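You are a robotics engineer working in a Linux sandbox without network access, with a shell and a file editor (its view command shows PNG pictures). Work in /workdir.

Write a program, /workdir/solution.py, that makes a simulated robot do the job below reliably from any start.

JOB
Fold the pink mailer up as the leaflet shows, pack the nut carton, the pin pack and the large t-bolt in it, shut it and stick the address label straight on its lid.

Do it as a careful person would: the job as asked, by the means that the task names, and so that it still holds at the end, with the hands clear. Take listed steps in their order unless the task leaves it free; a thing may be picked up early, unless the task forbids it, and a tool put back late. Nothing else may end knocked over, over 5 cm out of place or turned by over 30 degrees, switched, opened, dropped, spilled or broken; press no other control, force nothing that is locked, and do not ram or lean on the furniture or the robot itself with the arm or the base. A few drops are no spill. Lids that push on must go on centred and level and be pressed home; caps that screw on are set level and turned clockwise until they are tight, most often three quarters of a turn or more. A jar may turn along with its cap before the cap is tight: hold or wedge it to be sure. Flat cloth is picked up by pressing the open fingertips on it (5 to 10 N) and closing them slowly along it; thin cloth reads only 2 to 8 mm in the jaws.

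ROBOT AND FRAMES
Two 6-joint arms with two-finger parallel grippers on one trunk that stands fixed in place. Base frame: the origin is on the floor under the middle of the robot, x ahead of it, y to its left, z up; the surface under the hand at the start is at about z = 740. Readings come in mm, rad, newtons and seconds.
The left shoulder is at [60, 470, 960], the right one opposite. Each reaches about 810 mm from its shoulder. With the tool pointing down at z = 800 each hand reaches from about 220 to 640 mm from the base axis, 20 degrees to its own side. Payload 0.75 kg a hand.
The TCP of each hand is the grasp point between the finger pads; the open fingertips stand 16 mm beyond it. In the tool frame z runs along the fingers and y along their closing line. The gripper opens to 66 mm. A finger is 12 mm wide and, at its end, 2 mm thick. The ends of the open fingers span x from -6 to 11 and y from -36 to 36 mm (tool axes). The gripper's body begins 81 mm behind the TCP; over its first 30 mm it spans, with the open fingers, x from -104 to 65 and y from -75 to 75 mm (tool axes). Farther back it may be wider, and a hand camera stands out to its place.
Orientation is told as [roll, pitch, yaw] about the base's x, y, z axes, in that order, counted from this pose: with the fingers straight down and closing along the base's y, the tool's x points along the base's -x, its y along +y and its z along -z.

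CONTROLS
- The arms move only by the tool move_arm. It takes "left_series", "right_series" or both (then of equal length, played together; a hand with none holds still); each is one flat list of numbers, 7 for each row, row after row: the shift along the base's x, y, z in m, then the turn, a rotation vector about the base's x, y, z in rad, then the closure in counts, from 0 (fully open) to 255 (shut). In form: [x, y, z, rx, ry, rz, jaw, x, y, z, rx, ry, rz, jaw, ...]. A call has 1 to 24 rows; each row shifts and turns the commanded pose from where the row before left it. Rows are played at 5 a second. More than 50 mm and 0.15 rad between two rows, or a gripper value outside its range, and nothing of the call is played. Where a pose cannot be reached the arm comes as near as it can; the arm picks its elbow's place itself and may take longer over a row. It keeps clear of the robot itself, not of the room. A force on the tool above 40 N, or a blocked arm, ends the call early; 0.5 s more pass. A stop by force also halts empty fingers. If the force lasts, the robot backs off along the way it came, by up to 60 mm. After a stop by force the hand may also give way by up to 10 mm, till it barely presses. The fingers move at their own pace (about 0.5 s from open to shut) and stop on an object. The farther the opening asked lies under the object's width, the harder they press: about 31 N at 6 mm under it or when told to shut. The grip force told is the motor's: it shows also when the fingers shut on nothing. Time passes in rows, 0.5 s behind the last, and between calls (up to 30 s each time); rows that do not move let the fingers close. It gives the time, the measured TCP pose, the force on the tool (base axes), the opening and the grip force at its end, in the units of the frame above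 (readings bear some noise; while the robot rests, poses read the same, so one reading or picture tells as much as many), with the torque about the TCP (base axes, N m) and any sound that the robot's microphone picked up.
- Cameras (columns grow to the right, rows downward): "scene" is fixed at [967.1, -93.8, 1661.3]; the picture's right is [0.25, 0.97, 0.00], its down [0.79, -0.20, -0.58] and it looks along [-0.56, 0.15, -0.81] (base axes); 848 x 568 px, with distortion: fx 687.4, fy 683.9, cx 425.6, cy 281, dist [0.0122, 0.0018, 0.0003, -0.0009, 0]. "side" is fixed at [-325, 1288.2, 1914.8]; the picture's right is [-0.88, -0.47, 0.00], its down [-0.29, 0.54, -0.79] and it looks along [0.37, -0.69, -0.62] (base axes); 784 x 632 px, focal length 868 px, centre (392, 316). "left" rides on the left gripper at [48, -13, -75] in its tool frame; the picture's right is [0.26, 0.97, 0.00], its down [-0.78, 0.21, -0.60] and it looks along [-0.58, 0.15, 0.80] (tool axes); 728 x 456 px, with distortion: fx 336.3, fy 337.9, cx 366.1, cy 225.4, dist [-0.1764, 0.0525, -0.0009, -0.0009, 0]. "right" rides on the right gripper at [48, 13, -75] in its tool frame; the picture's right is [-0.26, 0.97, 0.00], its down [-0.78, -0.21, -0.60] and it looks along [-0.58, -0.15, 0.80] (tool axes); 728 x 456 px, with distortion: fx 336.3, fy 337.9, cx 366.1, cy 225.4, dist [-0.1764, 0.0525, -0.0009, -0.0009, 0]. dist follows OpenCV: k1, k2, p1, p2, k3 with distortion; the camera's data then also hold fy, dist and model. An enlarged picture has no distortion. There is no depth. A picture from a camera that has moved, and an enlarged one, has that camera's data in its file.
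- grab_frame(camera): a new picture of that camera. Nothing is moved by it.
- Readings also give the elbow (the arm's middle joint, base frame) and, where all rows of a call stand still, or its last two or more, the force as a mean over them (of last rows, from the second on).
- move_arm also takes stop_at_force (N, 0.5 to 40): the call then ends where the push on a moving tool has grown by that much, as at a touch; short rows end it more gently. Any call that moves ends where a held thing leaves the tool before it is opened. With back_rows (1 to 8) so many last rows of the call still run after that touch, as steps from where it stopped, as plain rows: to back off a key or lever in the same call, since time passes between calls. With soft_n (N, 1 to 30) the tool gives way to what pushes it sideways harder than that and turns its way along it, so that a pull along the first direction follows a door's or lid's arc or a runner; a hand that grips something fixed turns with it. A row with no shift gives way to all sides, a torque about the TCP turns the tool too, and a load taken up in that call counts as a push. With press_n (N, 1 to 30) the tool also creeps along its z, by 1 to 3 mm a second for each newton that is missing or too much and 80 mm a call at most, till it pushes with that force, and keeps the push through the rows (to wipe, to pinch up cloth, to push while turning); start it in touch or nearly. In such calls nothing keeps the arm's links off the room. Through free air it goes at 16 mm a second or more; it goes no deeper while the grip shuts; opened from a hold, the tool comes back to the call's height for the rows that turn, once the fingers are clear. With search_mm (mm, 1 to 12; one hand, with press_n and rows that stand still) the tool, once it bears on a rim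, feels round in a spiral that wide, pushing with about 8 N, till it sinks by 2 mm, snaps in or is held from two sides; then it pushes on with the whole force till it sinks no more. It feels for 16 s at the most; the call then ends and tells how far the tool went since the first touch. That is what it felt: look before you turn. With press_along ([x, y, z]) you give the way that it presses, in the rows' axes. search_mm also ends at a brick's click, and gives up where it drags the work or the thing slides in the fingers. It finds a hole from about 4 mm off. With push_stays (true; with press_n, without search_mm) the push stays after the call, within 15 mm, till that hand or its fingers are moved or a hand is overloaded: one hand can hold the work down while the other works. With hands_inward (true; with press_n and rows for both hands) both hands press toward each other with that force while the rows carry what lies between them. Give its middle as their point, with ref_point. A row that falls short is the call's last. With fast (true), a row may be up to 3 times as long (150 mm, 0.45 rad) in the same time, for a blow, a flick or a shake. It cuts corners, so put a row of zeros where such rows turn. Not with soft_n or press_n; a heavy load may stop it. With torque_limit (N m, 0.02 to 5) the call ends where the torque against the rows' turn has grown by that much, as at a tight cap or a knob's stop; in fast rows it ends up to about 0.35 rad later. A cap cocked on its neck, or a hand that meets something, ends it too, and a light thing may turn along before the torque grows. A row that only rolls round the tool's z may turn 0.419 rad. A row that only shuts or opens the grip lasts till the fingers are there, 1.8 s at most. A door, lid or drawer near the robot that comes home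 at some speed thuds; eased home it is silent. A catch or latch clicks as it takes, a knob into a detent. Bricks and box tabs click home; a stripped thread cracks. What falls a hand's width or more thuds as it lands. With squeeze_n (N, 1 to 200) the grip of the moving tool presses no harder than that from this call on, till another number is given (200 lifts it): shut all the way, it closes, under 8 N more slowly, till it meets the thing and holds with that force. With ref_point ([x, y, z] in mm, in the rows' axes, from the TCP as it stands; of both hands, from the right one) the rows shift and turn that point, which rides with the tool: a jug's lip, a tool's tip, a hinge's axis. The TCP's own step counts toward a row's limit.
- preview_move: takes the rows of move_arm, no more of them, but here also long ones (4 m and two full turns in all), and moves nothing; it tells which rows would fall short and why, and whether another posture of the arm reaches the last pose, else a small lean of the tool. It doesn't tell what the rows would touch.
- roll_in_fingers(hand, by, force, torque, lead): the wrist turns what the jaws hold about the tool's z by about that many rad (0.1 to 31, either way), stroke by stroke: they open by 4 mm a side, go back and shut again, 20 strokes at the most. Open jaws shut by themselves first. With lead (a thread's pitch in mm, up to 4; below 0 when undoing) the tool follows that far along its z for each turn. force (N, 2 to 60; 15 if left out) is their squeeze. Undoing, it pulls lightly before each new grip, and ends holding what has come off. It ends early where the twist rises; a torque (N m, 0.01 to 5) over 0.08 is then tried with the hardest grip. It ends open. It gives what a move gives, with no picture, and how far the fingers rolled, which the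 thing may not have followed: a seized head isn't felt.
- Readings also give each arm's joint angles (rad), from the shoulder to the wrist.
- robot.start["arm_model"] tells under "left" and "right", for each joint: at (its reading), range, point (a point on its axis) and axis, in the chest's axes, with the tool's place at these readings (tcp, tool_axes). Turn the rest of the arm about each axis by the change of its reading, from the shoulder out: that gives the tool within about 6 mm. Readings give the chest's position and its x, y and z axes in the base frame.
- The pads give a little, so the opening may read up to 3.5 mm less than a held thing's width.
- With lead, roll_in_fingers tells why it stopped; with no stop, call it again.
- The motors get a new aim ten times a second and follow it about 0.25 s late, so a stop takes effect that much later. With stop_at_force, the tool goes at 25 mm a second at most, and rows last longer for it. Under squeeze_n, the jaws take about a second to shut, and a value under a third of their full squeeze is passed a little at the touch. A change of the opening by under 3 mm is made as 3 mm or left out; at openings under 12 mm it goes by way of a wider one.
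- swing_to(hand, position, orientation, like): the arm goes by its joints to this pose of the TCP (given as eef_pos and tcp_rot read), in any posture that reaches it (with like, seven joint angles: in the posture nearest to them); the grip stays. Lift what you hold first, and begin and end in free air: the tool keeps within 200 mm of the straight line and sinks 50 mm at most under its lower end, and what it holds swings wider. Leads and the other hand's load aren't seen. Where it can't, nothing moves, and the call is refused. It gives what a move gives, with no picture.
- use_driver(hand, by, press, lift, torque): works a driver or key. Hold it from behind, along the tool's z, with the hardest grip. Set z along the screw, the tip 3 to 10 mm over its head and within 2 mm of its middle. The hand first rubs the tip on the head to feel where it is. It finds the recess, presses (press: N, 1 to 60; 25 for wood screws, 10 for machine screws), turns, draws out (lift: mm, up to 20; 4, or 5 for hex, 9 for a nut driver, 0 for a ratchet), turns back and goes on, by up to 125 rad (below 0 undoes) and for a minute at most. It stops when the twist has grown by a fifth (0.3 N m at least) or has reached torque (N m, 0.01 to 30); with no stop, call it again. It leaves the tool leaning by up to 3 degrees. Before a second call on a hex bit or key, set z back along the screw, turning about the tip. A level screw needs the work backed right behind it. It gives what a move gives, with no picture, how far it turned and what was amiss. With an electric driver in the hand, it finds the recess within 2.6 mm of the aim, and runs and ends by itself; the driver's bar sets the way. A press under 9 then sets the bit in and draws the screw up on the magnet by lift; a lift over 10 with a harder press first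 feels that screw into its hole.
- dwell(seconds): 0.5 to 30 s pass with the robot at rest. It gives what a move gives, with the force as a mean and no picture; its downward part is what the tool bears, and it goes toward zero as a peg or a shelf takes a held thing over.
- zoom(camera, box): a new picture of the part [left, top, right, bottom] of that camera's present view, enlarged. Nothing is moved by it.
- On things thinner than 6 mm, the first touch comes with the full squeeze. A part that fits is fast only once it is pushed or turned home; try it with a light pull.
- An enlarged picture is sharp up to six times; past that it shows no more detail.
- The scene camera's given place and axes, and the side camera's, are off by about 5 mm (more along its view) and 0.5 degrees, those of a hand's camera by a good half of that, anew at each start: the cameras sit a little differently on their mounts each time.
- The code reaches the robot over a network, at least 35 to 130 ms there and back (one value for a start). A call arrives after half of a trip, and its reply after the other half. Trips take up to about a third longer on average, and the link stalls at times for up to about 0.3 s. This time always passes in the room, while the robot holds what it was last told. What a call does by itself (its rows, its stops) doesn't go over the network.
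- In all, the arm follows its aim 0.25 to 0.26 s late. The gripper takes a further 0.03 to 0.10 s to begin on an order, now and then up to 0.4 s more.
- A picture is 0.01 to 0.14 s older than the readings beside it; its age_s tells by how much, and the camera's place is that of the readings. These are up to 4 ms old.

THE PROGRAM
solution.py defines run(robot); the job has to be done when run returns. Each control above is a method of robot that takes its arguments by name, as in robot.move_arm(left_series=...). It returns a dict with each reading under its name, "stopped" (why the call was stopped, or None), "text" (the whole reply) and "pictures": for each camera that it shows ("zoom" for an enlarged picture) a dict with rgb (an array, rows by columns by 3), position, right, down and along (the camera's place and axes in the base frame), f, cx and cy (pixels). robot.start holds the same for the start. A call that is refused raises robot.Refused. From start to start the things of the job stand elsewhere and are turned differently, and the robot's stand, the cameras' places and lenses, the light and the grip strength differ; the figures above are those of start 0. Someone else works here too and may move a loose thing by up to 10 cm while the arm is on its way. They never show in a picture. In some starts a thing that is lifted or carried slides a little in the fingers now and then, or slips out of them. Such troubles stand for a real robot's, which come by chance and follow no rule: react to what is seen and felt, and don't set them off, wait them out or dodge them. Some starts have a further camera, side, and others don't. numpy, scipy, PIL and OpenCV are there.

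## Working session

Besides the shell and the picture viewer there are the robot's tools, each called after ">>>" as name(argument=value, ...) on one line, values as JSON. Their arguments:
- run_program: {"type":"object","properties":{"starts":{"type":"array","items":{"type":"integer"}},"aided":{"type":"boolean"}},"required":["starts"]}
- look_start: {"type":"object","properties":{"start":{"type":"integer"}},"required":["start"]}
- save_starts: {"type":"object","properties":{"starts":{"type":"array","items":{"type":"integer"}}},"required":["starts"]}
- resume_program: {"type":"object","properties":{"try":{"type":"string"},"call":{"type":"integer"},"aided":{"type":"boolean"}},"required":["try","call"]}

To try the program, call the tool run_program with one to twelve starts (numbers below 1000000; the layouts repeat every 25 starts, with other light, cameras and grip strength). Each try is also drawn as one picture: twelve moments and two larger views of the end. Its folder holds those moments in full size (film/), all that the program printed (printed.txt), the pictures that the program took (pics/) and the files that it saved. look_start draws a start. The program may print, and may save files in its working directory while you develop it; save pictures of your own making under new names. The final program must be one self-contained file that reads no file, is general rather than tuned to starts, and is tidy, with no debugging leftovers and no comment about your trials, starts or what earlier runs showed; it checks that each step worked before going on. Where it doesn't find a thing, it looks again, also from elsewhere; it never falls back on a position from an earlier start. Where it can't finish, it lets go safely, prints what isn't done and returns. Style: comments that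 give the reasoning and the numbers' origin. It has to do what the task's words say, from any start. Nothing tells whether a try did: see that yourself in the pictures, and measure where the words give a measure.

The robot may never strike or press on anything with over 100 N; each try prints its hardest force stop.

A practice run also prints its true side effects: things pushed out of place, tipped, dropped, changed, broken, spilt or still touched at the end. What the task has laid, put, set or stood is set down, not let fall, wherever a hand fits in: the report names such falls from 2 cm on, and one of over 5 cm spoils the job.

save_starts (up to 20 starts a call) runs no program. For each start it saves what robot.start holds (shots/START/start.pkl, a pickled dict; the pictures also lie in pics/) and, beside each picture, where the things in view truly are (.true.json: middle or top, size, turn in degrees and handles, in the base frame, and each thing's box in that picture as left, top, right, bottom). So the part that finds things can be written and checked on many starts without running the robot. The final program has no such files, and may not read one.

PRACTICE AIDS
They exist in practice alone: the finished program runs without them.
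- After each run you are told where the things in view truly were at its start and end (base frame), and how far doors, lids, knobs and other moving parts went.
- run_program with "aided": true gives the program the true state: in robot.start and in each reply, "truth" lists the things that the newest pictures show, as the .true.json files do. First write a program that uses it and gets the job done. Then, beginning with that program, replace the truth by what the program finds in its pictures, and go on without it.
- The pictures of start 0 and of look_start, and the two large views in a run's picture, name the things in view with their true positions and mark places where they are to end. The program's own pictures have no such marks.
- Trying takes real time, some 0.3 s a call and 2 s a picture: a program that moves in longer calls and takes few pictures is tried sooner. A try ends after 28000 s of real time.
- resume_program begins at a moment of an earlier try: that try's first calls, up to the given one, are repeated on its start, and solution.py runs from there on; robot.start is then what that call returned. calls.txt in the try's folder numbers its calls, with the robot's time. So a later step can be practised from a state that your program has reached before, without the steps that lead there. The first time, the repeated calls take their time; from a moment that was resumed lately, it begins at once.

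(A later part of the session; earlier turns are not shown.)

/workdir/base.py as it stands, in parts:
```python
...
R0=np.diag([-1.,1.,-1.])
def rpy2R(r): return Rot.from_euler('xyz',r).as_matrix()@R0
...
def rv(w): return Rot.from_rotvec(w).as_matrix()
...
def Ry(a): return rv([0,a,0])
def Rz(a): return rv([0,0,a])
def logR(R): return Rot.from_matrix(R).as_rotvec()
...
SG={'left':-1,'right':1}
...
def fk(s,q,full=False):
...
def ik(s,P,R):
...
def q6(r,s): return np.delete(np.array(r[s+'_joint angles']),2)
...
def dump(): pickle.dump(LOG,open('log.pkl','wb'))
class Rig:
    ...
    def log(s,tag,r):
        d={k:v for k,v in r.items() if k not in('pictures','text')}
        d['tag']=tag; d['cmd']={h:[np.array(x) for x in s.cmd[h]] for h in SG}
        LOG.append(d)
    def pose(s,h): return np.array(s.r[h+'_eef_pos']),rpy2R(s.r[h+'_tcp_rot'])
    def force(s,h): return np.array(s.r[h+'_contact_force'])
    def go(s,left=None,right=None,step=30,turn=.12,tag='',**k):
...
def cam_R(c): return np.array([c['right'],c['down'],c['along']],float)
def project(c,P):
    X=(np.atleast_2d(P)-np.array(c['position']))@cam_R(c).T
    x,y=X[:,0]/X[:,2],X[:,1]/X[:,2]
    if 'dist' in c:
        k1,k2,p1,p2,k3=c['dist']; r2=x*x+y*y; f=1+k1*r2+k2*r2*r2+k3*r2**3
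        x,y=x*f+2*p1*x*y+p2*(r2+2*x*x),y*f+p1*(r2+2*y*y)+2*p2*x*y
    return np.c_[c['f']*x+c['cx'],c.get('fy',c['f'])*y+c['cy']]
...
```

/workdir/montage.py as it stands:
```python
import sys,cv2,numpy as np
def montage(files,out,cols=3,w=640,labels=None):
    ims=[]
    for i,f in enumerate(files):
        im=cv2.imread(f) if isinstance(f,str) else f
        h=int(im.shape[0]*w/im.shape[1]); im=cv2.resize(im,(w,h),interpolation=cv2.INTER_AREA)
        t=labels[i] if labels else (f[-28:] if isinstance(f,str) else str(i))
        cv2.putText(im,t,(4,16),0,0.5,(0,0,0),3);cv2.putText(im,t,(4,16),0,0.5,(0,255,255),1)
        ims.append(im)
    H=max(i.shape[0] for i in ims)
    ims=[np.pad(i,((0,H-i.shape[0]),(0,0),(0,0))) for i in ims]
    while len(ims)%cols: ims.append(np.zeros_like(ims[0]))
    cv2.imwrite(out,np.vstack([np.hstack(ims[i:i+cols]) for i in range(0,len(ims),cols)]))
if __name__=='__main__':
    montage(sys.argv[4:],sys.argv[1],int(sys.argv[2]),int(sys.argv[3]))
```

>>> run_program(starts=[0,2], aided=true)

```text
start 0: the program ran to its end; ended at 157 s after 107 calls; force stops 0; side effects: none; picture: runs/006_start0/film.png
truly, at the start (base frame, mm): pink mailer middle [361.0, 2.0, 741.0], turned -93.0 degrees; nut carton middle [427.0, 401.0, 760.0], turned 60.0 degrees; pink mailer inside top [365.0, 2.0, 742.0], turned -93.0 degrees; pin pack middle [395.0, 338.0, 761.0], turned 60.0 degrees; large t-bolt middle [462.0, 461.0, 760.0], turned 60.0 degrees; address label middle [299.0, -318.0, 815.0], turned -76.0 degrees; pink mailer front wall middle [279.0, 7.0, 741.0], turned to 0.0 degrees (shut 90.0, open 0.0); pink mailer right outer wall middle [355.0, -112.0, 741.0], turned to -0.0 degrees (shut 90.0, open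 0.0); pink mailer back wall middle [444.0, -2.0, 741.0], turned to -0.0 degrees (shut 90.0, open 0.0); pink mailer right front ear middle [275.0, -100.0, 741.0], turned to -0.0 degrees (shut 90.0, open 0.0); pink mailer right wall top middle [353.0, -144.0, 741.0], turned to 0.0 degrees (shut 90.0, open 0.0); pink mailer right back ear middle [436.0, -108.0, 741.0], turned to 0.0 degrees (shut 90.0, open 0.0); pink mailer right inner wall middle [352.0, -174.0, 741.0], turned to 0.0 degrees (shut 90.0, open 0.0); pink mailer left outer wall middle [367.0, 117.0, 741.0], turned to -0.0 degrees (shut 90.0, open 0.0); pink mailer left front ear middle [286.0, 113.0, 741.0], turned to -0.0 degrees (shut 90.0, open 0.0); pink mailer left back ear middle [447.0, 105.0, 741.0], turned to 0.0 degrees (shut 90.0, open 0.0)
truly, at the end (base frame, mm): pink mailer middle [361.0, 2.0, 741.0], turned -93.0 degrees; nut carton middle [427.0, 401.0, 760.0], turned 60.0 degrees; pink mailer inside top [365.0, 2.0, 742.0], turned -93.0 degrees; pin pack middle [395.0, 338.0, 761.0], turned 60.0 degrees; large t-bolt middle [462.0, 461.0, 760.0], turned 60.0 degrees; address label middle [299.0, -318.0, 815.0], turned -76.0 degrees; label feeder middle [341.0, -308.0, 777.0], turned -76.0 degrees; sample board middle [427.0, 401.0, 749.0], turned 60.0 degrees; pink mailer left inner wall middle [370.0, 179.0, 741.0], turned to 0.0 degrees (shut 90.0, open 0.0); pink mailer right inner wall middle [352.0, -174.0, 741.0], turned to 0.0 degrees (shut 90.0, open 0.0); blue cloth middle [385.0, -682.0, 760.0], its own corners [[390.0, -562.0, 741.0], [429.0, -674.0, 742.0], [308.0, -740.0, 741.0], [329.0, -615.0, 741.0]], 29% lying open; pink mailer left wall top middle [369.0, 149.0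, 741.0], turned to 0.0 degrees (shut 90.0, open 0.0); pink mailer right wall top middle [353.0, -144.0, 741.0], turned to 0.0 degrees (shut 90.0, open 0.0); pink mailer left front ear middle [286.0, 113.0, 741.0], turned to -0.0 degrees (shut 90.0, open 0.0); pink mailer left outer wall middle [367.0, 117.0, 741.0], turned to -0.0 degrees (shut 90.0, open 0.0); pink mailer right outer wall middle [355.0, -112.0, 741.0], turned to -0.0 degrees (shut 90.0, open 0.0)
truly, parts that move: pink mailer front wall turns from 90 (shut) to 0 (open) degrees: 0 at the start, 0 to 0 on the way, 0 at the end; pink mailer right outer wall turns from 90 (shut) to 0 (open) degrees: -0 at the start, -0 to -0 on the way, -0 at the end; pink mailer back wall turns from 90 (shut) to 0 (open) degrees: -0 at the start, -0 to -0 on the way, -0 at the end; pink mailer right front ear turns from 90 (shut) to 0 (open) degrees: -0 at the start, -0 to -0 on the way, -0 at the end; pink mailer right wall top turns from 90 (shut) to 0 (open) degrees: 0 at the start, 0 to 0 on the way, 0 at the end; pink mailer right back ear turns from 90 (shut) to 0 (open) degrees: 0 at the start, 0 to 0 on the way, 0 at the end; pink mailer right inner wall turns from 90 (shut) to 0 (open) degrees: 0 at the start, 0 to 0 on the way, 0 at the end; pink mailer left outer wall turns from 90 (shut) to 0 (open) degrees: -0 at the start, -0 to -0 on the way, -0 at the end

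start 2: the program ran to its end; ended at 159 s after 107 calls; force stops 0; side effects: none; picture: runs/006_start2/film.png
truly, at the start (base frame, mm): pink mailer middle [322.0, -67.0, 741.0], turned -96.0 degrees; nut carton middle [432.0, 294.0, 760.0], turned -106.0 degrees; pink mailer inside top [326.0, -68.0, 742.0], turned -96.0 degrees; pin pack middle [447.0, 362.0, 761.0], turned -106.0 degrees; large t-bolt middle [414.0, 226.0, 760.0], turned -106.0 degrees; address label middle [340.0, -422.0, 815.0], turned -71.0 degrees; pink mailer front wall middle [240.0, -59.0, 741.0], turned to 0.0 degrees (shut 90.0, open 0.0); pink mailer right front ear middle [231.0, -166.0, 741.0], turned to -0.0 degrees (shut 90.0, open 0.0); pink mailer right outer wall middle [311.0, -182.0, 741.0], turned to -0.0 degrees (shut 90.0, open 0.0); pink mailer left front ear middle [252.0, 47.0, 741.0], turned to -0.0 degrees (shut 90.0, open 0.0); pink mailer left inner wall middle [339.0, 109.0, 741.0], turned to 0.0 degrees (shut 90.0, open 0.0); pink mailer left wall top middle [336.0, 78.0, 741.0], turned to 0.0 degrees (shut 90.0, open 0.0); pink mailer right wall top middle [307.0, -213.0, 741.0], turned to 0.0 degrees (shut 90.0, open 0.0); pink mailer left outer wall middle [333.0, 47.0, 741.0], turned to -0.0 degrees (shut 90.0, open 0.0); pink mailer back wall middle [404.0, -75.0, 741.0], turned to -0.0 degrees (shut 90.0, open 0.0); pink mailer right inner wall middle [304.0, -244.0, 741.0], turned to 0.0 degrees (shut 90.0, open 0.0)
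truly, at the end (base frame, mm): pink mailer middle [322.0, -67.0, 741.0], turned -96.0 degrees; nut carton middle [432.0, 294.0, 760.0], turned -106.0 degrees; pink mailer inside top [326.0, -68.0, 742.0], turned -96.0 degrees; pin pack middle [447.0, 362.0, 761.0], turned -106.0 degrees; large t-bolt middle [414.0, 226.0, 760.0], turned -106.0 degrees; address label middle [340.0, -422.0, 815.0], turned -71.0 degrees; label feeder middle [380.0, -408.0, 777.0], turned -71.0 degrees; pink mailer right inner wall middle [304.0, -244.0, 741.0], turned to 0.0 degrees (shut 90.0, open 0.0); sample board middle [432.0, 294.0, 749.0], turned -106.0 degrees; pink mailer right wall top middle [307.0, -213.0, 741.0], turned to 0.0 degrees (shut 90.0, open 0.0); pink mailer right outer wall middle [311.0, -182.0, 741.0], turned to -0.0 degrees (shut 90.0, open 0.0); pink mailer right back ear middle [392.0, -181.0, 741.0], turned to 0.0 degrees (shut 90.0, open 0.0); pink mailer right front ear middle [231.0, -166.0, 741.0], turned to -0.0 degrees (shut 90.0, open 0.0); pink mailer right lid wing middle [477.0, -182.0, 741.0], turned to 0.0 degrees (shut 90.0, open 0.0); pink mailer left inner wall middle [339.0, 109.0, 741.0], turned to 0.0 degrees (shut 90.0, open 0.0); pink mailer left wall top middle [336.0, 78.0, 741.0], turned to 0.0 degrees (shut 90.0, open 0.0)
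truly, parts that move: pink mailer front wall turns from 90 (shut) to 0 (open) degrees: 0 at the start, 0 to 0 on the way, 0 at the end; pink mailer right front ear turns from 90 (shut) to 0 (open) degrees: -0 at the start, -0 to -0 on the way, -0 at the end; pink mailer right outer wall turns from 90 (shut) to 0 (open) degrees: -0 at the start, -0 to -0 on the way, -0 at the end; pink mailer left front ear turns from 90 (shut) to 0 (open) degrees: -0 at the start, -0 to -0 on the way, -0 at the end; pink mailer left inner wall turns from 90 (shut) to 0 (open) degrees: 0 at the start, 0 to 0 on the way, 0 at the end; pink mailer left wall top turns from 90 (shut) to 0 (open) degrees: 0 at the start, 0 to 0 on the way, 0 at the end; pink mailer right wall top turns from 90 (shut) to 0 (open) degrees: 0 at the start, 0 to 0 on the way, 0 at the end; pink mailer left outer wall turns from 90 (shut) to 0 (open) degrees: -0 at the start, -0 to -0 on the way, -0 at the end
```

```bash
cd /workdir; cat > model.py <<'E'
TABLE=740.; CARD=1.6
HALF=[(-111.8,10.5),(-111.8,83.5),(-110,83.7),(-108.8,107),(-94.5,132.7),(-60,132.7),(-55.8,128),None,
      (-54.7,128),(-54.7,144),None,(-51.5,144.5),(-48.3,204.8),(-38,204.8),None,(-18,204.8),(18,204.8),None,(38,204.8),(48.3,204.8),(51.5,144.5),None,(54.7,144),(54.7,128),None,
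      (55.8,128),(60,132.7),(94.5,132.7),(108.8,107),(110,83.7),None,(113.5,80),(116.5,92),(124,103.5),(134,113),(145,120.5),(157,127.3),(193.7,127.3),(211,79),None,
      (216.5,73.5),(246.5,73.5),(255,71.8),(262,67),(266.8,60),(268.5,51.5),(268.5,0)]
def outline(step=3.):
    P=[];N=[]
    for a,b in zip(HALF,HALF[1:]):
        if a is None or b is None: continue
        a=np.array(a);b=np.array(b);L=np.linalg.norm(b-a)
        if L<5: continue
        t=(b-a)/L
        for s in np.linspace(2,L-2,max(2,int(L/step))):
            p=a+t*s;n=np.array([-t[1],t[0]])
            P+=[p,p*[1,-1]];N+=[n,n*[1,-1]]
    return np.c_[P,np.zeros(len(P))],np.c_[N,np.zeros(len(P))]
OUT_P,OUT_N=outline()
def pinkness(rgb):
    f=cv2.GaussianBlur(rgb.astype('f4'),(0,0),.8)
    return (f[...,2]-f[...,1]+.25*(f[...,0]-f[...,1]))/(f.sum(2)+40)*3, f.mean(2)
def sample(im,uv):
    return cv2.remap(im,uv[...,0].astype('f4'),uv[...,1].astype('f4'),cv2.INTER_LINEAR,borderMode=cv2.BORDER_CONSTANT,borderValue=float('nan'))
def moved(c,x,about):
    d=dict(c);R=rv(x[3:6]); d['position']=about+R@(np.array(c['position'])-about)+x[:3]
    for k in('right','down','along'): d[k]=R@np.array(c[k])
    return d
def fit_camera(c,M,verbose=False):
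    """true camera from the flat blank with pose M=(R,t)"""
    from scipy.optimize import least_squares
    pk,lum=pinkness(c['rgb']); P=OUT_P@M[0].T+M[1]; N=OUT_N@M[0].T
    x=np.zeros(6); about=np.array(c['position'],float)
    for w in(36,24,12,6,4,3):
        d=moved(c,x,about); X=(P-d['position'])@cam_R(d).T
        ok=(X[:,2]>30)&(np.hypot(X[:,0],X[:,1])<1.7*X[:,2])
        uv=project(d,P[ok]); T=np.cross([0,0,1],N[ok]); t=project(d,P[ok]+T)-uv; n=np.c_[-t[:,1],t[:,0]]; n/=np.linalg.norm(n,axis=1)[:,None]
        n*=np.sign(((project(d,P[ok]+N[ok])-uv)*n).sum(1))[:,None]
        s=np.arange(-w-3,w+3.01,.5); pts=uv[:,None]+s[None,:,None]*n[:,None]
        a=sample(pk,pts); l=sample(lum,pts)
        g=a[:,4:-8]-a[:,8:-4]; dark=np.minimum(l[:,:-12],l[:,12:])<.45*np.maximum(l[:,:-12],l[:,12:])
        g=np.where(np.isnan(g)|dark|(a[:,:-12]<0.02)|(a[:,12:]>0.02),0,g)
        i=g.argmax(1).clip(1,g.shape[1]-2); r=np.arange(len(i)); y0,y1,y2=g[r,i-1],g[r,i],g[r,i+1]
        off=s[6:-6][i]+.5*np.clip(.5*(y0-y2)/np.minimum(y0-2*y1+y2,-1e-9),-1,1)
        good=y1>.08; 
        if good.sum()<30: return None
        tgt=(uv+off[:,None]*n)[good]; nn=n[good]; PP=P[ok][good]
        f=lambda x:np.r_[((project(moved(c,x,about),PP)-tgt)*nn).sum(1),x[:3]/20,x[3:]/.08]
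        o=least_squares(f,x,loss='cauchy',f_scale=max(w/6,.5),x_scale=[1,1,1,.004,.004,.004]); x=o.x
    res=o.fun[:-6]; inl=np.abs(res)<1
    cov=np.linalg.inv(o.jac.T@o.jac)*.3**2
    return moved(c,x,about),x,inl.sum(),np.sqrt(np.mean(res[inl]**2)),cov
def true_M(tr):
    m=[t for t in tr if t['name']=='pink mailer'][0]
    return Rz(np.radians(m['yaw']+90)),np.array(m['centre'][:2]+[TABLE+CARD])
E
cat > an1.py <<'E'
exec(open('base.py').read());exec(open('model.py').read())
from montage import montage
import sys
out=[];ims=[]
for run in sys.argv[1:]:
  L=pickle.load(open(run+'/log.pkl','rb'))
  for d in L:
    if d['tag']!='cal': continue
    h=d['cam'];c=d['pic'];M=true_M(d['truth']);o=fit_camera(c,M)
    if o is None: print('fail');continue
    e,x,n,rms,cov=o; r=d['r'];P=np.array(r[h+'_eef_pos']);R=rpy2R(r[h+'_tcp_rot'])
    about=np.array(c['position']);dP=about+rv(x[3:])@(P-about)+x[:3]-P
    out.append(dict(run=run,h=h,r=r,x=x,cam={k:v for k,v in c.items() if k!='rgb'},n=n,cov=cov,dP=dP,M=M))
    if len(out)%4==0: print(h[0],q6(r,h),n,'%.2f'%rms,'dP',dP.round(1),'rot',np.degrees(x[3:]).round(1),'tool',np.degrees(R.T@x[3:]).round(1))
    im=c['rgb'][...,::-1].copy()
    for cc,col in((c,(255,0,0)),(e,(0,255,0))):
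        for u in project(cc,OUT_P@M[0].T+M[1]): 
            if np.abs(u).max()<2000: cv2.circle(im,tuple(int(v) for v in u),1,col,-1)
    ims.append(im)
pickle.dump(out,open('cal.pkl','wb'));montage(ims[::12][:9],'v/a.png',3,600)
E
python3 an1.py runs/006_start0 runs/006_start2
```

```text
l [ 1.09  0.13  1.89 -0.14  0.8   0.87] 343 0.25 dP [-2.1  4.2  2.6] rot [ 0.7  0.8 -1.4] tool [-0.   1.2  1.3]
l [ 0.87  0.59  1.27 -0.1   1.51  0.44] 227 0.26 dP [-2.4  1.1  5.7] rot [-0.7  2.3 -1.8] tool [1.3 1.4 2.3]
l [ 1.09  0.36  1.69 -0.23  1.27 -0.86] 327 0.31 dP [-0.6  3.4  5.3] rot [ 0.3  2.  -1.5] tool [ 1.4 -0.6  2. ]
l [1.03 0.68 0.92 0.14 1.73 0.7 ] 363 0.27 dP [-1.   2.6  6.9] rot [-0.9  2.  -2.5] tool [0.9 1.5 2.8]
l [ 0.86  0.75  0.94  0.2   1.59 -0.19] 276 0.31 dP [0.2 2.9 7.2] rot [-1.1  1.6 -2.3] tool [1.7 0.3 2.5]
l [ 1.04  0.7   0.94 -0.04  1.41  1.13] 272 0.26 dP [-2.2  2.9  4.6] rot [-0.   1.6 -2.3] tool [0.  1.7 2.2]
r [ 0.81  0.43  1.67  0.16  0.91 -1.4 ] 202 0.19 dP [ 2.1 -0.6 -2.9] rot [1.  1.4 0.8] tool [-0.8 -1.6 -0.5]
r [ 0.88  0.38  1.84 -0.02  0.43  0.74] 236 0.29 dP [ 4.4 -3.3 -4.8] rot [0.  0.7 0.1] tool [-0.1  0.7  0.2]
r [0.89 0.55 1.21 0.03 1.53 0.73] 224 0.26 dP [-1.8 -2.2 -4.2] rot [1.3 2.  1.3] tool [-1.4  1.7 -1.6]
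r [0.79 0.79 1.03 0.21 1.33 0.37] 206 0.24 dP [-0.2 -1.2 -2.3] rot [1.6 1.5 1.2] tool [-1.9  1.  -1.2]
r [ 0.98  0.06  2.   -0.15  0.73 -0.35] 335 0.26 dP [ 2.8 -2.4 -5. ] rot [0.  1.3 0.4] tool [-1.4  0.1 -0.1]
r [ 0.81  0.17  2.09 -0.02  0.49 -1.04] 372 0.30 dP [ 4.2 -2.1 -4.7] rot [0.2 1.  0.2] tool [-0.9 -0.5  0.1]
r [ 0.92  0.34  1.66  0.13  1.19 -0.47] 381 0.28 dP [-0.2 -1.1 -3. ] rot [1.2 1.8 0.9] tool [-2.  -0.6 -0.9]
l [ 1.06  0.88  0.85 -0.04  1.34  0.26] 214 0.29 dP [ 5.5  5.6 -0.9] rot [-2.6  7.   1.7] tool [ 6.7  3.  -2.2]
l [1.15 0.87 0.77 0.18 1.44 0.35] 287 0.35 dP [6.1 4.1 4.9] rot [-2.3  7.2  0.8] tool [ 6.7  3.2 -1.4]
l [ 1.22  0.71  1.04 -0.17  1.4  -1.34] 166 0.31 dP [-1.4  7.5 -2.8] rot [-0.8  7.4  2.1] tool [ 3.5 -6.6 -1.7]
l [ 1.06  0.16  1.95 -0.14  0.62 -0.64] 354 0.27 dP [ 7.5  6.3 -3.3] rot [-1.7  6.   4.4] tool [ 4.  -1.1 -6.3]
l [ 0.93  0.49  1.65  0.14  0.82 -1.64] 228 0.27 dP [4.  2.3 2.1] rot [-2.7  5.9  4.1] tool [ 1.  -5.5 -5.3]
l [ 1.22  0.51  1.54 -0.32  0.74  1.47] 223 0.26 dP [14.  14.7 -5.9] rot [-0.8  5.9  4.4] tool [-1.2  4.5 -5.8]
r [0.99 0.33 1.7  0.33 1.13 0.13] 355 0.31 dP [ 1.5 -1.1 -0.8] rot [-1.2 -0.1  1.1] tool [ 1.   0.9 -0.8]
r [ 1.01  0.04  1.9  -0.01  1.04  0.15] 290 0.25 dP [ 1.8 -1.  -0.9] rot [-1.4 -0.3  0.7] tool [ 1.   0.9 -0.8]
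r [ 0.96  0.41  1.81 -0.23  0.87  0.98] 189 0.26 dP [ 1.9 -1.4 -0.5] rot [-1.4  0.1  0.7] tool [ 1.2  0.2 -1. ]
r [ 0.94  0.57  1.53 -0.04  0.94  0.7 ] 176 0.29 dP [ 1.7 -0.1  0. ] rot [-1.7  0.2  0.6] tool [ 1.6  0.7 -0.7]
r [ 1.19  0.43  1.71 -0.25  1.12 -0.39] 268 0.25 dP [ 2.7 -1.4  0.6] rot [-1.1 -0.5  0.8] tool [ 0.5  1.1 -0.9]
r [ 1.03  0.46  1.69 -0.09  0.89 -0.73] 176 0.17 dP [ 2.  -1.5 -0. ] rot [-1.3 -0.4  0.9] tool [ 0.   1.2 -1. ]
r [ 1.16  0.31  1.76 -0.35  1.1   1.07] 201 0.24 dP [ 2.6 -0.8  0.1] rot [-1.4 -0.1  0.5] tool [ 1.3  0.1 -0.8]
```

View /workdir/v/a.png

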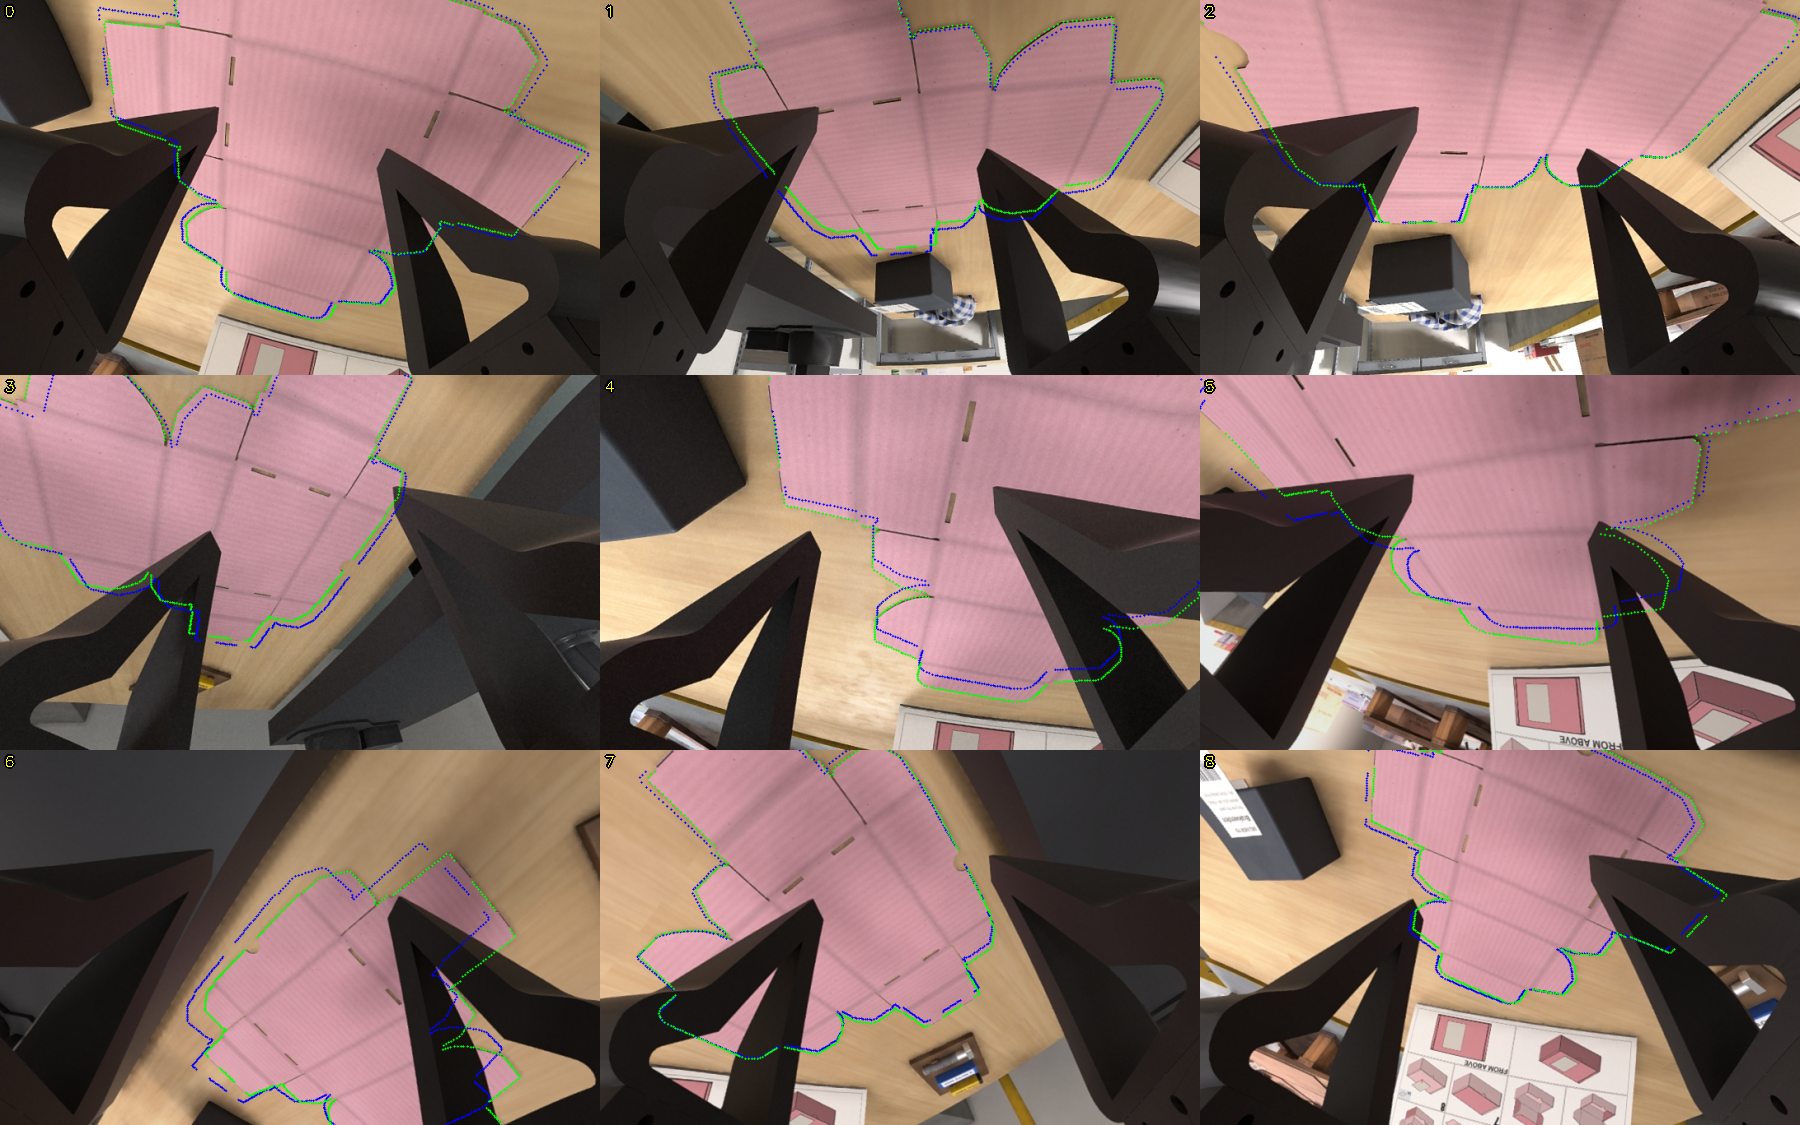

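```bash
cd /workdir; cat > an2.py <<'E'
exec(open('base.py').read());exec(open('model.py').read())
from scipy.optimize import least_squares
D=pickle.load(open('cal.pkl','rb'))
def feats(h,q):
    P,R,J=fk(h,q,True)
    # gravity moments (arbitrary scale): unit weight at hand centre
    com=P-R[:,2]*120+R[:,0]*-10
    return np.array([ (np.cross(J[3:,i],com-P)+J[:3,i])[2]*-1 for i in range(6)])/400
for run in sorted({d['run'] for d in D}):
  for h in SG:
    S=[d for d in D if d['run']==run and d['h']==h]
    def res(p,use,raw=False):
        p=p*use
        out=[];prev=None
        for d in S:
            q=q6(d['r'],h);P,R=fk(h,q); Pr=np.array(d['r'][h+'_eef_pos']);Rr=rpy2R(d['r'][h+'_tcp_rot'])
            qc=ik(h,*d['r']['cmd'][h][:2])
            sg=np.sign(q-prev) if prev is not None else np.zeros(6); prev=q
            dq=p[:6]+p[18:24]*feats(h,q)+p[24:30]*(q-[.9,.5,1.4,0,1.1,0])+p[30:36]*sg
            P2,R2=fk(h,q+dq); Rb=rv(p[9:12]); P2=Rb@(P2-[330,0,740])+[330,0,740]+p[6:9];R2=Rb@R2
            c=d['cam'];pc=Rr.T@(c['position']-Pr);
            pos=P2+R2@(pc+p[12:15]); dR=R2@rv(p[15:18])@R.T
            e=np.r_[pos-(P+R@pc)-d['x'][:3],logR(dR@rv(d['x'][3:]).T)]
            if raw:
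                out.append(np.r_[e[:3]+np.cross(e[3:],Pr-c['position']),np.degrees(e[3:])]);continue
            W=np.linalg.cholesky(np.linalg.inv(d['cov']+np.diag([.3**2]*3+[.001**2]*3))).T
            out.append(W@e)
        if raw: return np.array(out)
        return np.r_[np.ravel(out),p/np.r_[[.1]*6,[30]*3,[.01,.01,.02],[3]*3,[.01]*3,[.05]*6,[.02]*6,[.01]*6]]
    print(run,h)
    for name,use in(('off+trans+mount',np.r_[np.ones(9),0,0,1,np.ones(6),np.zeros(18)]),('+sag',np.r_[np.ones(9),0,0,1,np.ones(12),np.zeros(12)]),('+all',np.ones(36))):
        o=least_squares(res,np.zeros(36),args=(use,),loss='soft_l1',x_scale='jac');p=o.x*use
        print('  ',name,'cost %.0f'%o.cost,'rms',np.sqrt((res(p,use,True)**2).mean(0)))
        print('      off',np.degrees(p[:6]),'T',p[6:9],'Rb',np.degrees(p[9:12]),'mount',p[12:15],np.degrees(p[15:18]))
        if use[18]: print('      sag',np.degrees(p[18:24]),'gain%',p[24:30]*100,'back',np.degrees(p[30:]))
for h in SG:
    S=[d for d in D if d['h']==h];T=[];E=[]
    for d in S:
        r=d['r'];q=ik(h,np.array(r[h+'_eef_pos']),rpy2R(r[h+'_tcp_rot']));J=fk(h,q,True)[2]
        T.append(J.T@np.r_[np.array(r.get(h+'_mean force',r[h+'_contact_force']))/1000,r[h+'_torque']]);E.append(ik(h,*r['cmd'][h][:2])-q)
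    T=np.array(T);E=np.array(E)
    for j in range(6):
        k=np.polyfit(E[:,j],T[:,j],1);print(h,j,'k',k,'res %.3f'%np.std(T[:,j]-np.polyval(k,E[:,j])),'err mrad mean %.1f sd %.1f'%(E[:,j].mean()*1e3,E[:,j].std()*1e3),'tau mean %.2f sd %.2f'%(T[:,j].mean(),T[:,j].std()))
    e=np.array([np.array(d['r'][h+'_eef_pos'])-d['r']['cmd'][h][0] for d in S]);print(e.mean(0),e.std(0))
E
python3 an2.py
```

```text
runs/006_start0 left
   off+trans+mount cost 42 rms [0.21 0.3  0.31 0.07 0.05 0.07]
      off [-0.48 -0.   -0.06  1.58  0.71 -2.85] T [1.6  0.71 0.49] Rb [-0.  0. -0.] mount [ 1.83 -0.12 -4.55] [-0.12  0.09  0.03]
   +sag cost 39 rms [0.2  0.3  0.27 0.07 0.05 0.06]
      off [-0.48  0.23 -0.52  1.58  0.65 -2.86] T [1.48 0.9  0.88] Rb [ 0.  0. -0.] mount [ 1.84 -0.13 -4.71] [-0.11  0.11  0.02]
      sag [-0.   -0.14  0.61 -0.79 -0.57 -1.47] gain% [-0. -0. -0.  0.  0.  0.] back [ 0. -0. -0. -0.  0. -0.]
   +all cost 29 rms [0.19 0.29 0.21 0.05 0.04 0.05]
      off [-0.45  0.01  0.16  1.72  0.59 -2.84] T [3.3  0.26 4.29] Rb [-0.23 -0.35 -0.02] mount [ 1.83 -0.11 -4.9 ] [-0.09  0.12  0.04]
      sag [-0.    0.33 -0.21  0.24 -0.37 -0.62] gain% [-0.03 -0.68 -0.22  0.12 -0.11  0.01] back [-0.01 -0.   -0.    0.   -0.01 -0.02]
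runs/006_start0 right
   off+trans+mount cost 35 rms [0.26 0.23 0.34 0.05 0.05 0.04]
      off [-0.69  0.07 -0.24  2.15  0.73 -2.36] T [ 1.95 -1.65 -0.37] Rb [-0.   -0.    0.01] mount [ 0.53 -0.4   4.39] [-0.04 -0.08 -0.01]
   +sag cost 34 rms [0.26 0.23 0.34 0.05 0.05 0.04]
      off [-0.7   0.06 -0.35  2.14  0.74 -2.36] T [ 1.92 -1.62 -0.54] Rb [0.   0.   0.01] mount [ 0.54 -0.4   4.24] [-0.05 -0.08 -0.01]
      sag [-0.    0.    0.15 -0.23 -0.29  0.48] gain% [ 0.  0. -0.  0.  0.  0.] back [-0.  0. -0. -0. -0.  0.]
   +all cost 25 rms [0.22 0.18 0.3  0.04 0.04 0.03]
      off [-0.68  0.83 -0.28  2.25  0.69 -2.38] T [ 3.37 -0.9   1.23] Rb [ 0.13 -0.23  0.02] mount [ 0.61 -0.34  3.79] [-0.06 -0.06  0.  ]
      sag [ 0.   -0.52  0.31 -0.13 -0.95  0.46] gain% [-0.05  0.34 -0.37 -0.13 -0.35  0.06] back [-0.01 -0.01 -0.    0.02  0.01 -0.01]
runs/006_start2 left
   off+trans+mount cost 60 rms [0.35 0.47 0.49 0.08 0.06 0.07]
      off [-1.99 -0.17 -0.11  7.29  1.78 -1.3 ] T [9.82 5.99 0.29] Rb [-0.    0.   -0.08] mount [-3.71  0.59  3.43] [ 0.27 -0.08  0.01]
   +sag cost 58 rms [0.34 0.46 0.46 0.08 0.06 0.07]
      off [-1.98 -0.18 -0.36  7.29  1.78 -1.3 ] T [9.88 5.9  0.02] Rb [ 0.   -0.   -0.08] mount [-3.69  0.56  3.23] [ 0.28 -0.07  0.01]
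      sag [ 0.   -0.02  0.39 -0.74 -0.36  1.93] gain% [ 0. -0.  0. -0. -0. -0.] back [ 0. -0. -0.  0. -0.  0.]
   +all cost 43 rms [0.28 0.43 0.41 0.09 0.04 0.04]
      off [-1.97 -0.16 -0.38  7.17  1.78 -1.33] T [9.41 4.79 2.45] Rb [-0.28  0.01 -0.07] mount [-3.69  0.47  2.99] [ 0.24 -0.05  0.  ]
      sag [-0.    0.21  0.43 -0.96 -2.5   0.86] gain% [-0.36 -0.52 -0.27 -0.1  -0.49  0.03] back [ 0.   -0.   -0.01 -0.   -0.01  0.  ]
runs/006_start2 right
   off+trans+mount cost 37 rms [0.21 0.39 0.31 0.09 0.04 0.06]
      off [-0.05  0.02  0.15 -0.66  0.63 -0.55] T [1.55 2.39 0.64] Rb [-0.  0.  0.] mount [-0.37  0.58  0.09] [ 0.3   0.2  -0.02]
   +sag cost 35 rms [0.22 0.39 0.3  0.09 0.04 0.06]
      off [-0.04  0.06  0.1  -0.67  0.61 -0.54] T [1.57 2.39 1.14] Rb [-0. -0.  0.] mount [-0.39  0.57  0.4 ] [ 0.29  0.17 -0.02]
      sag [-0.   -0.02  0.09  0.63  0.32 -0.83] gain% [ 0.  0. -0.  0. -0.  0.] back [ 0. -0. -0. -0. -0. -0.]
   +all cost 32 rms [0.22 0.38 0.28 0.08 0.04 0.06]
      off [-0.06  0.23  0.23 -0.67  0.58 -0.57] T [ 1.31  2.27 -0.4 ] Rb [-0.07  0.04 -0.  ] mount [-0.36  0.58 -0.4 ] [ 0.29  0.2  -0.02]
      sag [-0.   -0.27  0.05 -0.42 -0.07  0.02] gain% [-0.16 -0.03 -0.35 -0.12 -0.3   0.01] back [-0.   -0.   -0.   -0.    0.01 -0.  ]
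left 0 k [-8.57  0.07] res 0.342 err mrad mean 2.3 sd 7.4 tau mean 0.05 sd 0.35
left 1 k [11.02  0.57] res 0.643 err mrad mean -6.2 sd 14.8 tau mean 0.50 sd 0.66
left 2 k [-38.87   0.32] res 2.025 err mrad mean -5.6 sd 23.1 tau mean 0.54 sd 2.22
left 3 k [-3.41 -0.04] res 0.122 err mrad mean -12.5 sd 14.1 tau mean 0.00 sd 0.13
left 4 k [12.44  0.5 ] res 1.589 err mrad mean -6.0 sd 22.6 tau mean 0.42 sd 1.61
left 5 k [0.27 0.01] res 0.085 err mrad mean 7.8 sd 14.3 tau mean 0.01 sd 0.09
[-2.45  1.85 -4.81] [3.02 2.17 4.36]
right 0 k [-5.51  0.06] res 0.259 err mrad mean 9.9 sd 6.6 tau mean 0.01 sd 0.26
right 1 k [8.02 0.22] res 0.498 err mrad mean 2.5 sd 14.0 tau mean 0.24 sd 0.51
right 2 k [-56.59  -0.04] res 1.753 err mrad mean -2.7 sd 19.5 tau mean 0.12 sd 2.07
right 3 k [-0.7  -0.02] res 0.141 err mrad mean -21.1 sd 15.1 tau mean -0.01 sd 0.14
right 4 k [13.2   0.24] res 1.315 err mrad mean -13.2 sd 21.1 tau mean 0.06 sd 1.34
right 5 k [-0.67  0.01] res 0.077 err mrad mean 17.7 sd 16.2 tau mean 0.00 sd 0.08
[-1.05 -2.78  0.5 ] [2.02 2.25 3.45]
```

```bash
cd /workdir; cat > an3.py <<'E'
exec(open('base.py').read())
L=pickle.load(open('runs/006_start2/log.pkl','rb'))
h='right';prev=None
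for r in L:
    if r['tag']==h:
        q=ik(h,np.array(r[h+'_eef_pos']),rpy2R(r[h+'_tcp_rot']));J=fk(h,q,True)[2]
        F=np.array(r.get(h+'_mean force',r[h+'_contact_force']))
        t=J.T@np.r_[F/1000,r[h+'_torque']];qc=ik(h,*r['cmd'][h][:2])
        print('dq',(qc-prev if prev is not None else qc).round(1),'e',((qc-q)*1e3).round(0),'tau',t.round(2),'dP',(np.array(r[h+'_eef_pos'])-r['cmd'][h][0]).round(1),F.round(0));prev=qc
E
python3 an3.py; cat runs/006_start2/printed.txt runs/006_start0/printed.txt
```

```text
dq [ 1.1  0.4  1.8 -0.1  0.8  1.2] e [  6.  15. -15.  -1.  -0.   6.] tau [-0.08  0.34  1.7  -0.03  0.95 -0.07] dP [ 0.2 -4.6  2.4] [-2. -4.  1.]
dq [-0.1 -0.1 -0.1  0.4  0.3 -1. ] e [  3.  -8. -13. -15.  -5.   6.] tau [ 0.25  1.08  0.86 -0.06  0.04  0.09] dP [-4.1 -3.2 -6.2] [-1. -0. -3.]
dq [-0.  -0.1 -0.  -0.3  0.2 -0.7] e [  5. -26.  23. -21. -32.   4.] tau [-0.03  0.41 -1.22  0.08 -1.17  0.1 ] dP [-1.8  1.4 -3.2] [ 3.  4. -1.]
dq [ 0.   0.3 -0.1  0.2 -0.2 -0.2] e [ 10.   2.   5.  -9. -37.   1.] tau [ 0.01  0.68  2.19 -0.17  1.35  0.08] dP [-0.8 -5.5  3.1] [-3. -5. -0.]
dq [ 0.  -0.5  0.5 -0.2  0.   0.7] e [ 20.  -5.   7. -22. -18.  31.] tau [-0.07 -0.11 -1.63 -0.11 -1.11 -0.06] dP [ 0.8 -2.5  0.5] [ 3.  4. -1.]
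dq [ 0.   0.  -0.1  0.  -0.2  0.3] e [ 16.  12.  -9. -20. -15.  31.] tau [-0.09  0.43  1.9  -0.17  1.16 -0.13] dP [-0.8 -6.3  1.1] [-2. -5. -1.]
dq [-0.2  0.1  0.   0.3  0.  -0.6] e [  6.   8.  -2. -13. -22.  11.] tau [ 0.28 -0.08  0.8   0.03  0.5   0.06] dP [-2.8 -2.7  3.2] [-2. -2.  0.]
dq [-0.4 -0.1  0.2  0.3 -0.2 -0. ] e [  1. -10.   7. -14. -24.   5.] tau [-0.32  0.08 -1.78  0.3  -0.98  0.  ] dP [-3.  2. -1.] [ 5.  3. -1.]
dq [ 0.4  0.5 -0.8 -0.5  0.5  0.4] e [ 15.   1. -15. -20.  -2.  19.] tau [ 0.39  0.64  2.14 -0.    1.43 -0.06] dP [-0.3 -5.  -3. ] [-5. -5. -0.]
dq [ 0.1 -0.1  0.5 -0.4 -0.5  1. ] e [11. -7. -8. -9.  7. 17.] tau [ 0.05  0.17 -2.01 -0.18 -1.28 -0.06] dP [ 1.  -4.4 -5. ] [ 5.  6. -2.]
dq [ 0.1 -0.2  0.3  0.1 -0.2 -0.9] e [ 14.  -2.   0. -28. -13.  26.] tau [ 0.06  0.22 -1.6  -0.03 -0.94  0.03] dP [ 0.3 -3.9 -1.6] [ 3.  5. -2.]
dq [ 0.2  0.1 -0.4 -0.1  0.6  1.1] e [  6.   8. -12.  -3.   4.  14.] tau [-0.41  0.14  1.77  0.09  1.12 -0.04] dP [ 1.  -3.5 -0.1] [-1. -6.  0.]
dq [-0.4 -0.4  0.6  0.5 -0.7 -0.8] e [  3.  -3.   7. -16. -17.  17.] tau [ 0.11  0.16 -1.54  0.18 -0.81  0.06] dP [-1.1  0.5  0.2] [ 3.  5. -1.]
dq [ 0.1  0.7 -0.7 -0.3  0.4  0.3] e [  9.  14. -28. -19.  14.  16.] tau [-0.25  0.35  1.89 -0.07  1.16 -0.05] dP [-1.8 -5.1 -0.7] [-3. -5.  1.]
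dq [ 0.2 -0.2  0.4 -0.2 -0.2 -0.4] e [ 15. -10.  -2. -32.  -2.  34.] tau [-0.04  0.28 -1.78 -0.03 -1.1   0.05] dP [ 1.2 -4.  -5.6] [ 3.  6. -2.]
dq [-0.3 -0.3  0.2  0.5  0.1 -0.7] e [  3. -18.  18. -20. -24.  14.] tau [-0.01  0.02 -1.83  0.19 -1.17  0.03] dP [-1.4  2.5 -2.1] [ 3.  5. -1.]
dq [-0.2  0.2 -0.2  0.   0.3 -0.2] e [  5.  -2.  -2. -23. -20.  13.] tau [ 0.35  0.4   1.77 -0.08  0.92  0.09] dP [-4.4 -0.6  0.2] [-4. -3. -0.]
dq [ 0.5  0.2 -0.1 -0.5 -0.   0.2] e [ 12.   0.  10. -33. -27.  33.] tau [-0.23  0.44  2.02  0.16  1.12 -0.05] dP [-1.4 -2.6  1.8] [-2. -6.  0.]
dq [-0.   0.1 -0.5  0.1  0.5  1.1] e [ -4.  16. -25.  -7.   9.  11.] tau [-0.22  0.4   2.14  0.02  1.45 -0.06] dP [-4.3 -2.8  0.2] [-3. -7. -1.]
dq [-0.2 -0.8  1.1  0.2 -0.9 -0.1] e [  3.   5.   3. -14.  -9.  13.] tau [ 0.3   0.07 -1.17  0.24 -0.64  0.08] dP [-1.   0.   1.9] [ 1.  4. -0.]
dq [-0.2  0.6 -0.4  0.3  0.3  0. ] e [ -2.  12. -26.  -9.  13.   6.] tau [ 0.45  0.3   1.74 -0.08  0.91  0.02] dP [-5.5 -2.6 -1.5] [-4. -3.  0.]
dq [ 0.3  0.2 -0.2 -0.4 -0.1 -1.3] e [ 15.  -4.   8. -34. -36.  24.] tau [-0.39  0.12  1.91  0.04  1.25  0.1 ] dP [-0.7 -5.7 -1.1] [-3. -6.  1.]
dq [-0.1 -0.3  0.1 -0.   0.2  0.7] e [  6. -15.   6. -28.  -9.  28.] tau [ 0.28  0.48 -1.12 -0.06 -0.9  -0.11] dP [-2.2  0.9 -5.4] [ 3.  4. -1.]
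dq [-0.   0.5 -0.8  0.2  0.6 -1.3] e [ 12. -32.  43. -15. -51.  -6.] tau [-0.1   1.    2.46 -0.19  1.88  0.1 ] dP [ 1.6 -2.8 -2.7] [-6. -8. -2.]
dq [ 0.  -0.4  1.   0.1 -0.9  1.4] e [ 12.  -5.  -3. -25.  -9.  22.] tau [-0.46  0.29 -1.75 -0.12 -1.18 -0.07] dP [-1.2 -2.5 -1.9] [ 5.  4. -3.]
dq [ 0.2  0.  -0.2 -0.5  0.3  1. ] e [ 10.   5. -10.  -8.  13.  12.] tau [-0.31  0.23  1.76  0.14  1.03 -0.06] dP [ 1.5 -2.1 -1.2] [-2. -5.  0.]
```

```bash
cd /workdir; cat > an3.py <<'E'
exec(open('base.py').read())
from scipy.optimize import least_squares
for run in('runs/006_start2','runs/006_start0'):
  L=pickle.load(open(run+'/log.pkl','rb'))
  for h in SG:
    S=[r for r in L if r['tag']==h]
    r0=L[0]; print(run,h,'first',np.array(r0[h+'_eef_pos'])-r0['cmd'][h][0],logR(rpy2R(r0[h+'_tcp_rot'])@r0['cmd'][h][1].T)*1e3)
    def rows(p):
        out=[];pp=r0['cmd'][h]
        for r in S:
            c=r['cmd'][h]; q=ik(h,np.array(r[h+'_eef_pos']),rpy2R(r[h+'_tcp_rot']))
            qc=ik(h,c[0]+p[:3],rv(p[3:6])@c[1]@rv(p[6:9]))
            w=logR(c[1]@pp[1].T); qb=ik(h,c[0]-.08*(c[0]-pp[0]),rv(-.08*w)@c[1]); v=ik(h,c[0],c[1])-qb; pp=c
            out.append(np.r_[qc-q,v])
        return np.array(out)
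    def res(p):
        o=rows(p);return np.r_[(o[:,:6]-p[9:15]*np.tanh(o[:,6:]/.005)-p[15:21]).ravel()*1e3,p[15:]*100]
    o=least_squares(res,np.zeros(21),loss='soft_l1',f_scale=2);p=o.x
    print('  T',p[:3],'Rb',p[3:6]*1e3,'Rt',p[6:9]*1e3,'dead',p[9:15]*1e3,'bias',p[15:]*1e3,'rms',o.fun[:-6].reshape(-1,6).std(0))
  print(np.c_[rows(p)[:,:6]*1e3,rows(p)[:,6:]*1e3].round(0)[:14])
E
python3 an3.py
```

```text
runs/006_start2 left first [-0.6 -2.4  5.7] [-12.01   8.99   2.05]Traceback (most recent call last):
  File "/workdir/an3.py", line 18, in <module>
    o=least_squares(res,np.zeros(21),loss='soft_l1',f_scale=2);p=o.x
    return func(*args, **kwargs)
    result = trf(vector_fun.fun, vector_fun.jac, x0, f0, J0, lb, ub, ftol, xtol,
                 gtol, max_nfev, x_scale, loss_function, tr_solver,
                 tr_options.copy(), verbose, callback=callback_wrapped)
    return trf_no_bounds(
        fun, jac, x0, f0, J0, ftol, xtol, gtol, max_nfev, x_scale,
        loss_function, tr_solver, tr_options, verbose, callback=callback)
    f_new = fun(x_new)
    self._update_fun()
    ~~~~~~~~~~~~~~~~^^
    self.f = self.fun_wrapped(xp_copy(self.x))
             ~~~~~~~~~~~~~~~~^^^^^^^^^^^^^^^^^
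    return np.atleast_1d(self.fun(x))
                         ~~~~~~~~^^^
    return self.f(x, *self.args, **self.kwargs)
           ~~~~~~^^^^^^^^^^^^^^^^^^^^^^^^^^^^^^
  File "/workdir/an3.py", line 17, in res
    o=rows(p);return np.r_[(o[:,:6]-p[9:15]*np.tanh(o[:,6:]/.005)-p[15:21]).ravel()*1e3,p[15:]*100]
  File "/workdir/an3.py", line 14, in rows
    out.append(np.r_[qc-q,v])
                     ~~^~
TypeError: unsupported operand type(s) for -: 'NoneType' and 'float'
```

```bash
cd /workdir; cat > e4.py <<'E'
def run(robot):
    g=Rig(robot); h='right'
    def show(t):
        r=g.r;c=g.cmd[h];q=ik(h,*g.pose(h))
        print(t,'e',((ik(h,c[0],c[1])-q)*1e3).round(0),'dP',(g.pose(h)[0]-c[0]).round(1),'F',g.force(h),'T',r[h+'_torque'],'t',r['time_s'])
    q0=np.array([.7,.6,1.4,0.1,1.0,.7]); 
    def goq(q,hold=0,**k):
        g.go(**{h:[fk(h,q)+(255,)]*(1+hold)},**k)
    print(fk(h,q0)[0]); q0[1]-=.25
    goq(q0);show('home')
    for rep in range(2):
        for s in(1,-1):
            goq(q0-s*.12);goq(q0);show('from %d'%s)
    for s in(1,-1):
        goq(q0-s*.12);goq(q0,step=5,turn=.02);show('slow from %d'%s)
        goq(q0,5);show(' hold')
    for i in range(1,9):
        goq(q0+i*.005);show('creep %d'%i)
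    for j in range(6):
        for s in(1,-1):
            goq(q0-s*.12*np.eye(6)[j]);goq(q0,step=10,turn=.04);show('j%d from %d'%(j,s))
    R=Rz(1.0)@Ry(-.4)@R0; P=np.array([330,-210,790.])
    g.go(right=(P,R));show('above')
    for z in(770,760,756,752,748,744,740,735,730,740,750,760,770):
        g.go(right=([P[0],P[1],z],R),step=8);show('z %d'%z)
    g.go(right=([P[0],P[1],730],R),step=8,stop_at_force=6);show('stop');print(g.r['text'])
    g.cmd[h][0]=g.pose(h)[0]
    g.go(right=(g.cmd[h][0]+[0,0,30],R));show('up')
    dump()
E
cat base.py e4.py > solution.py
```

```text
(no output)
```

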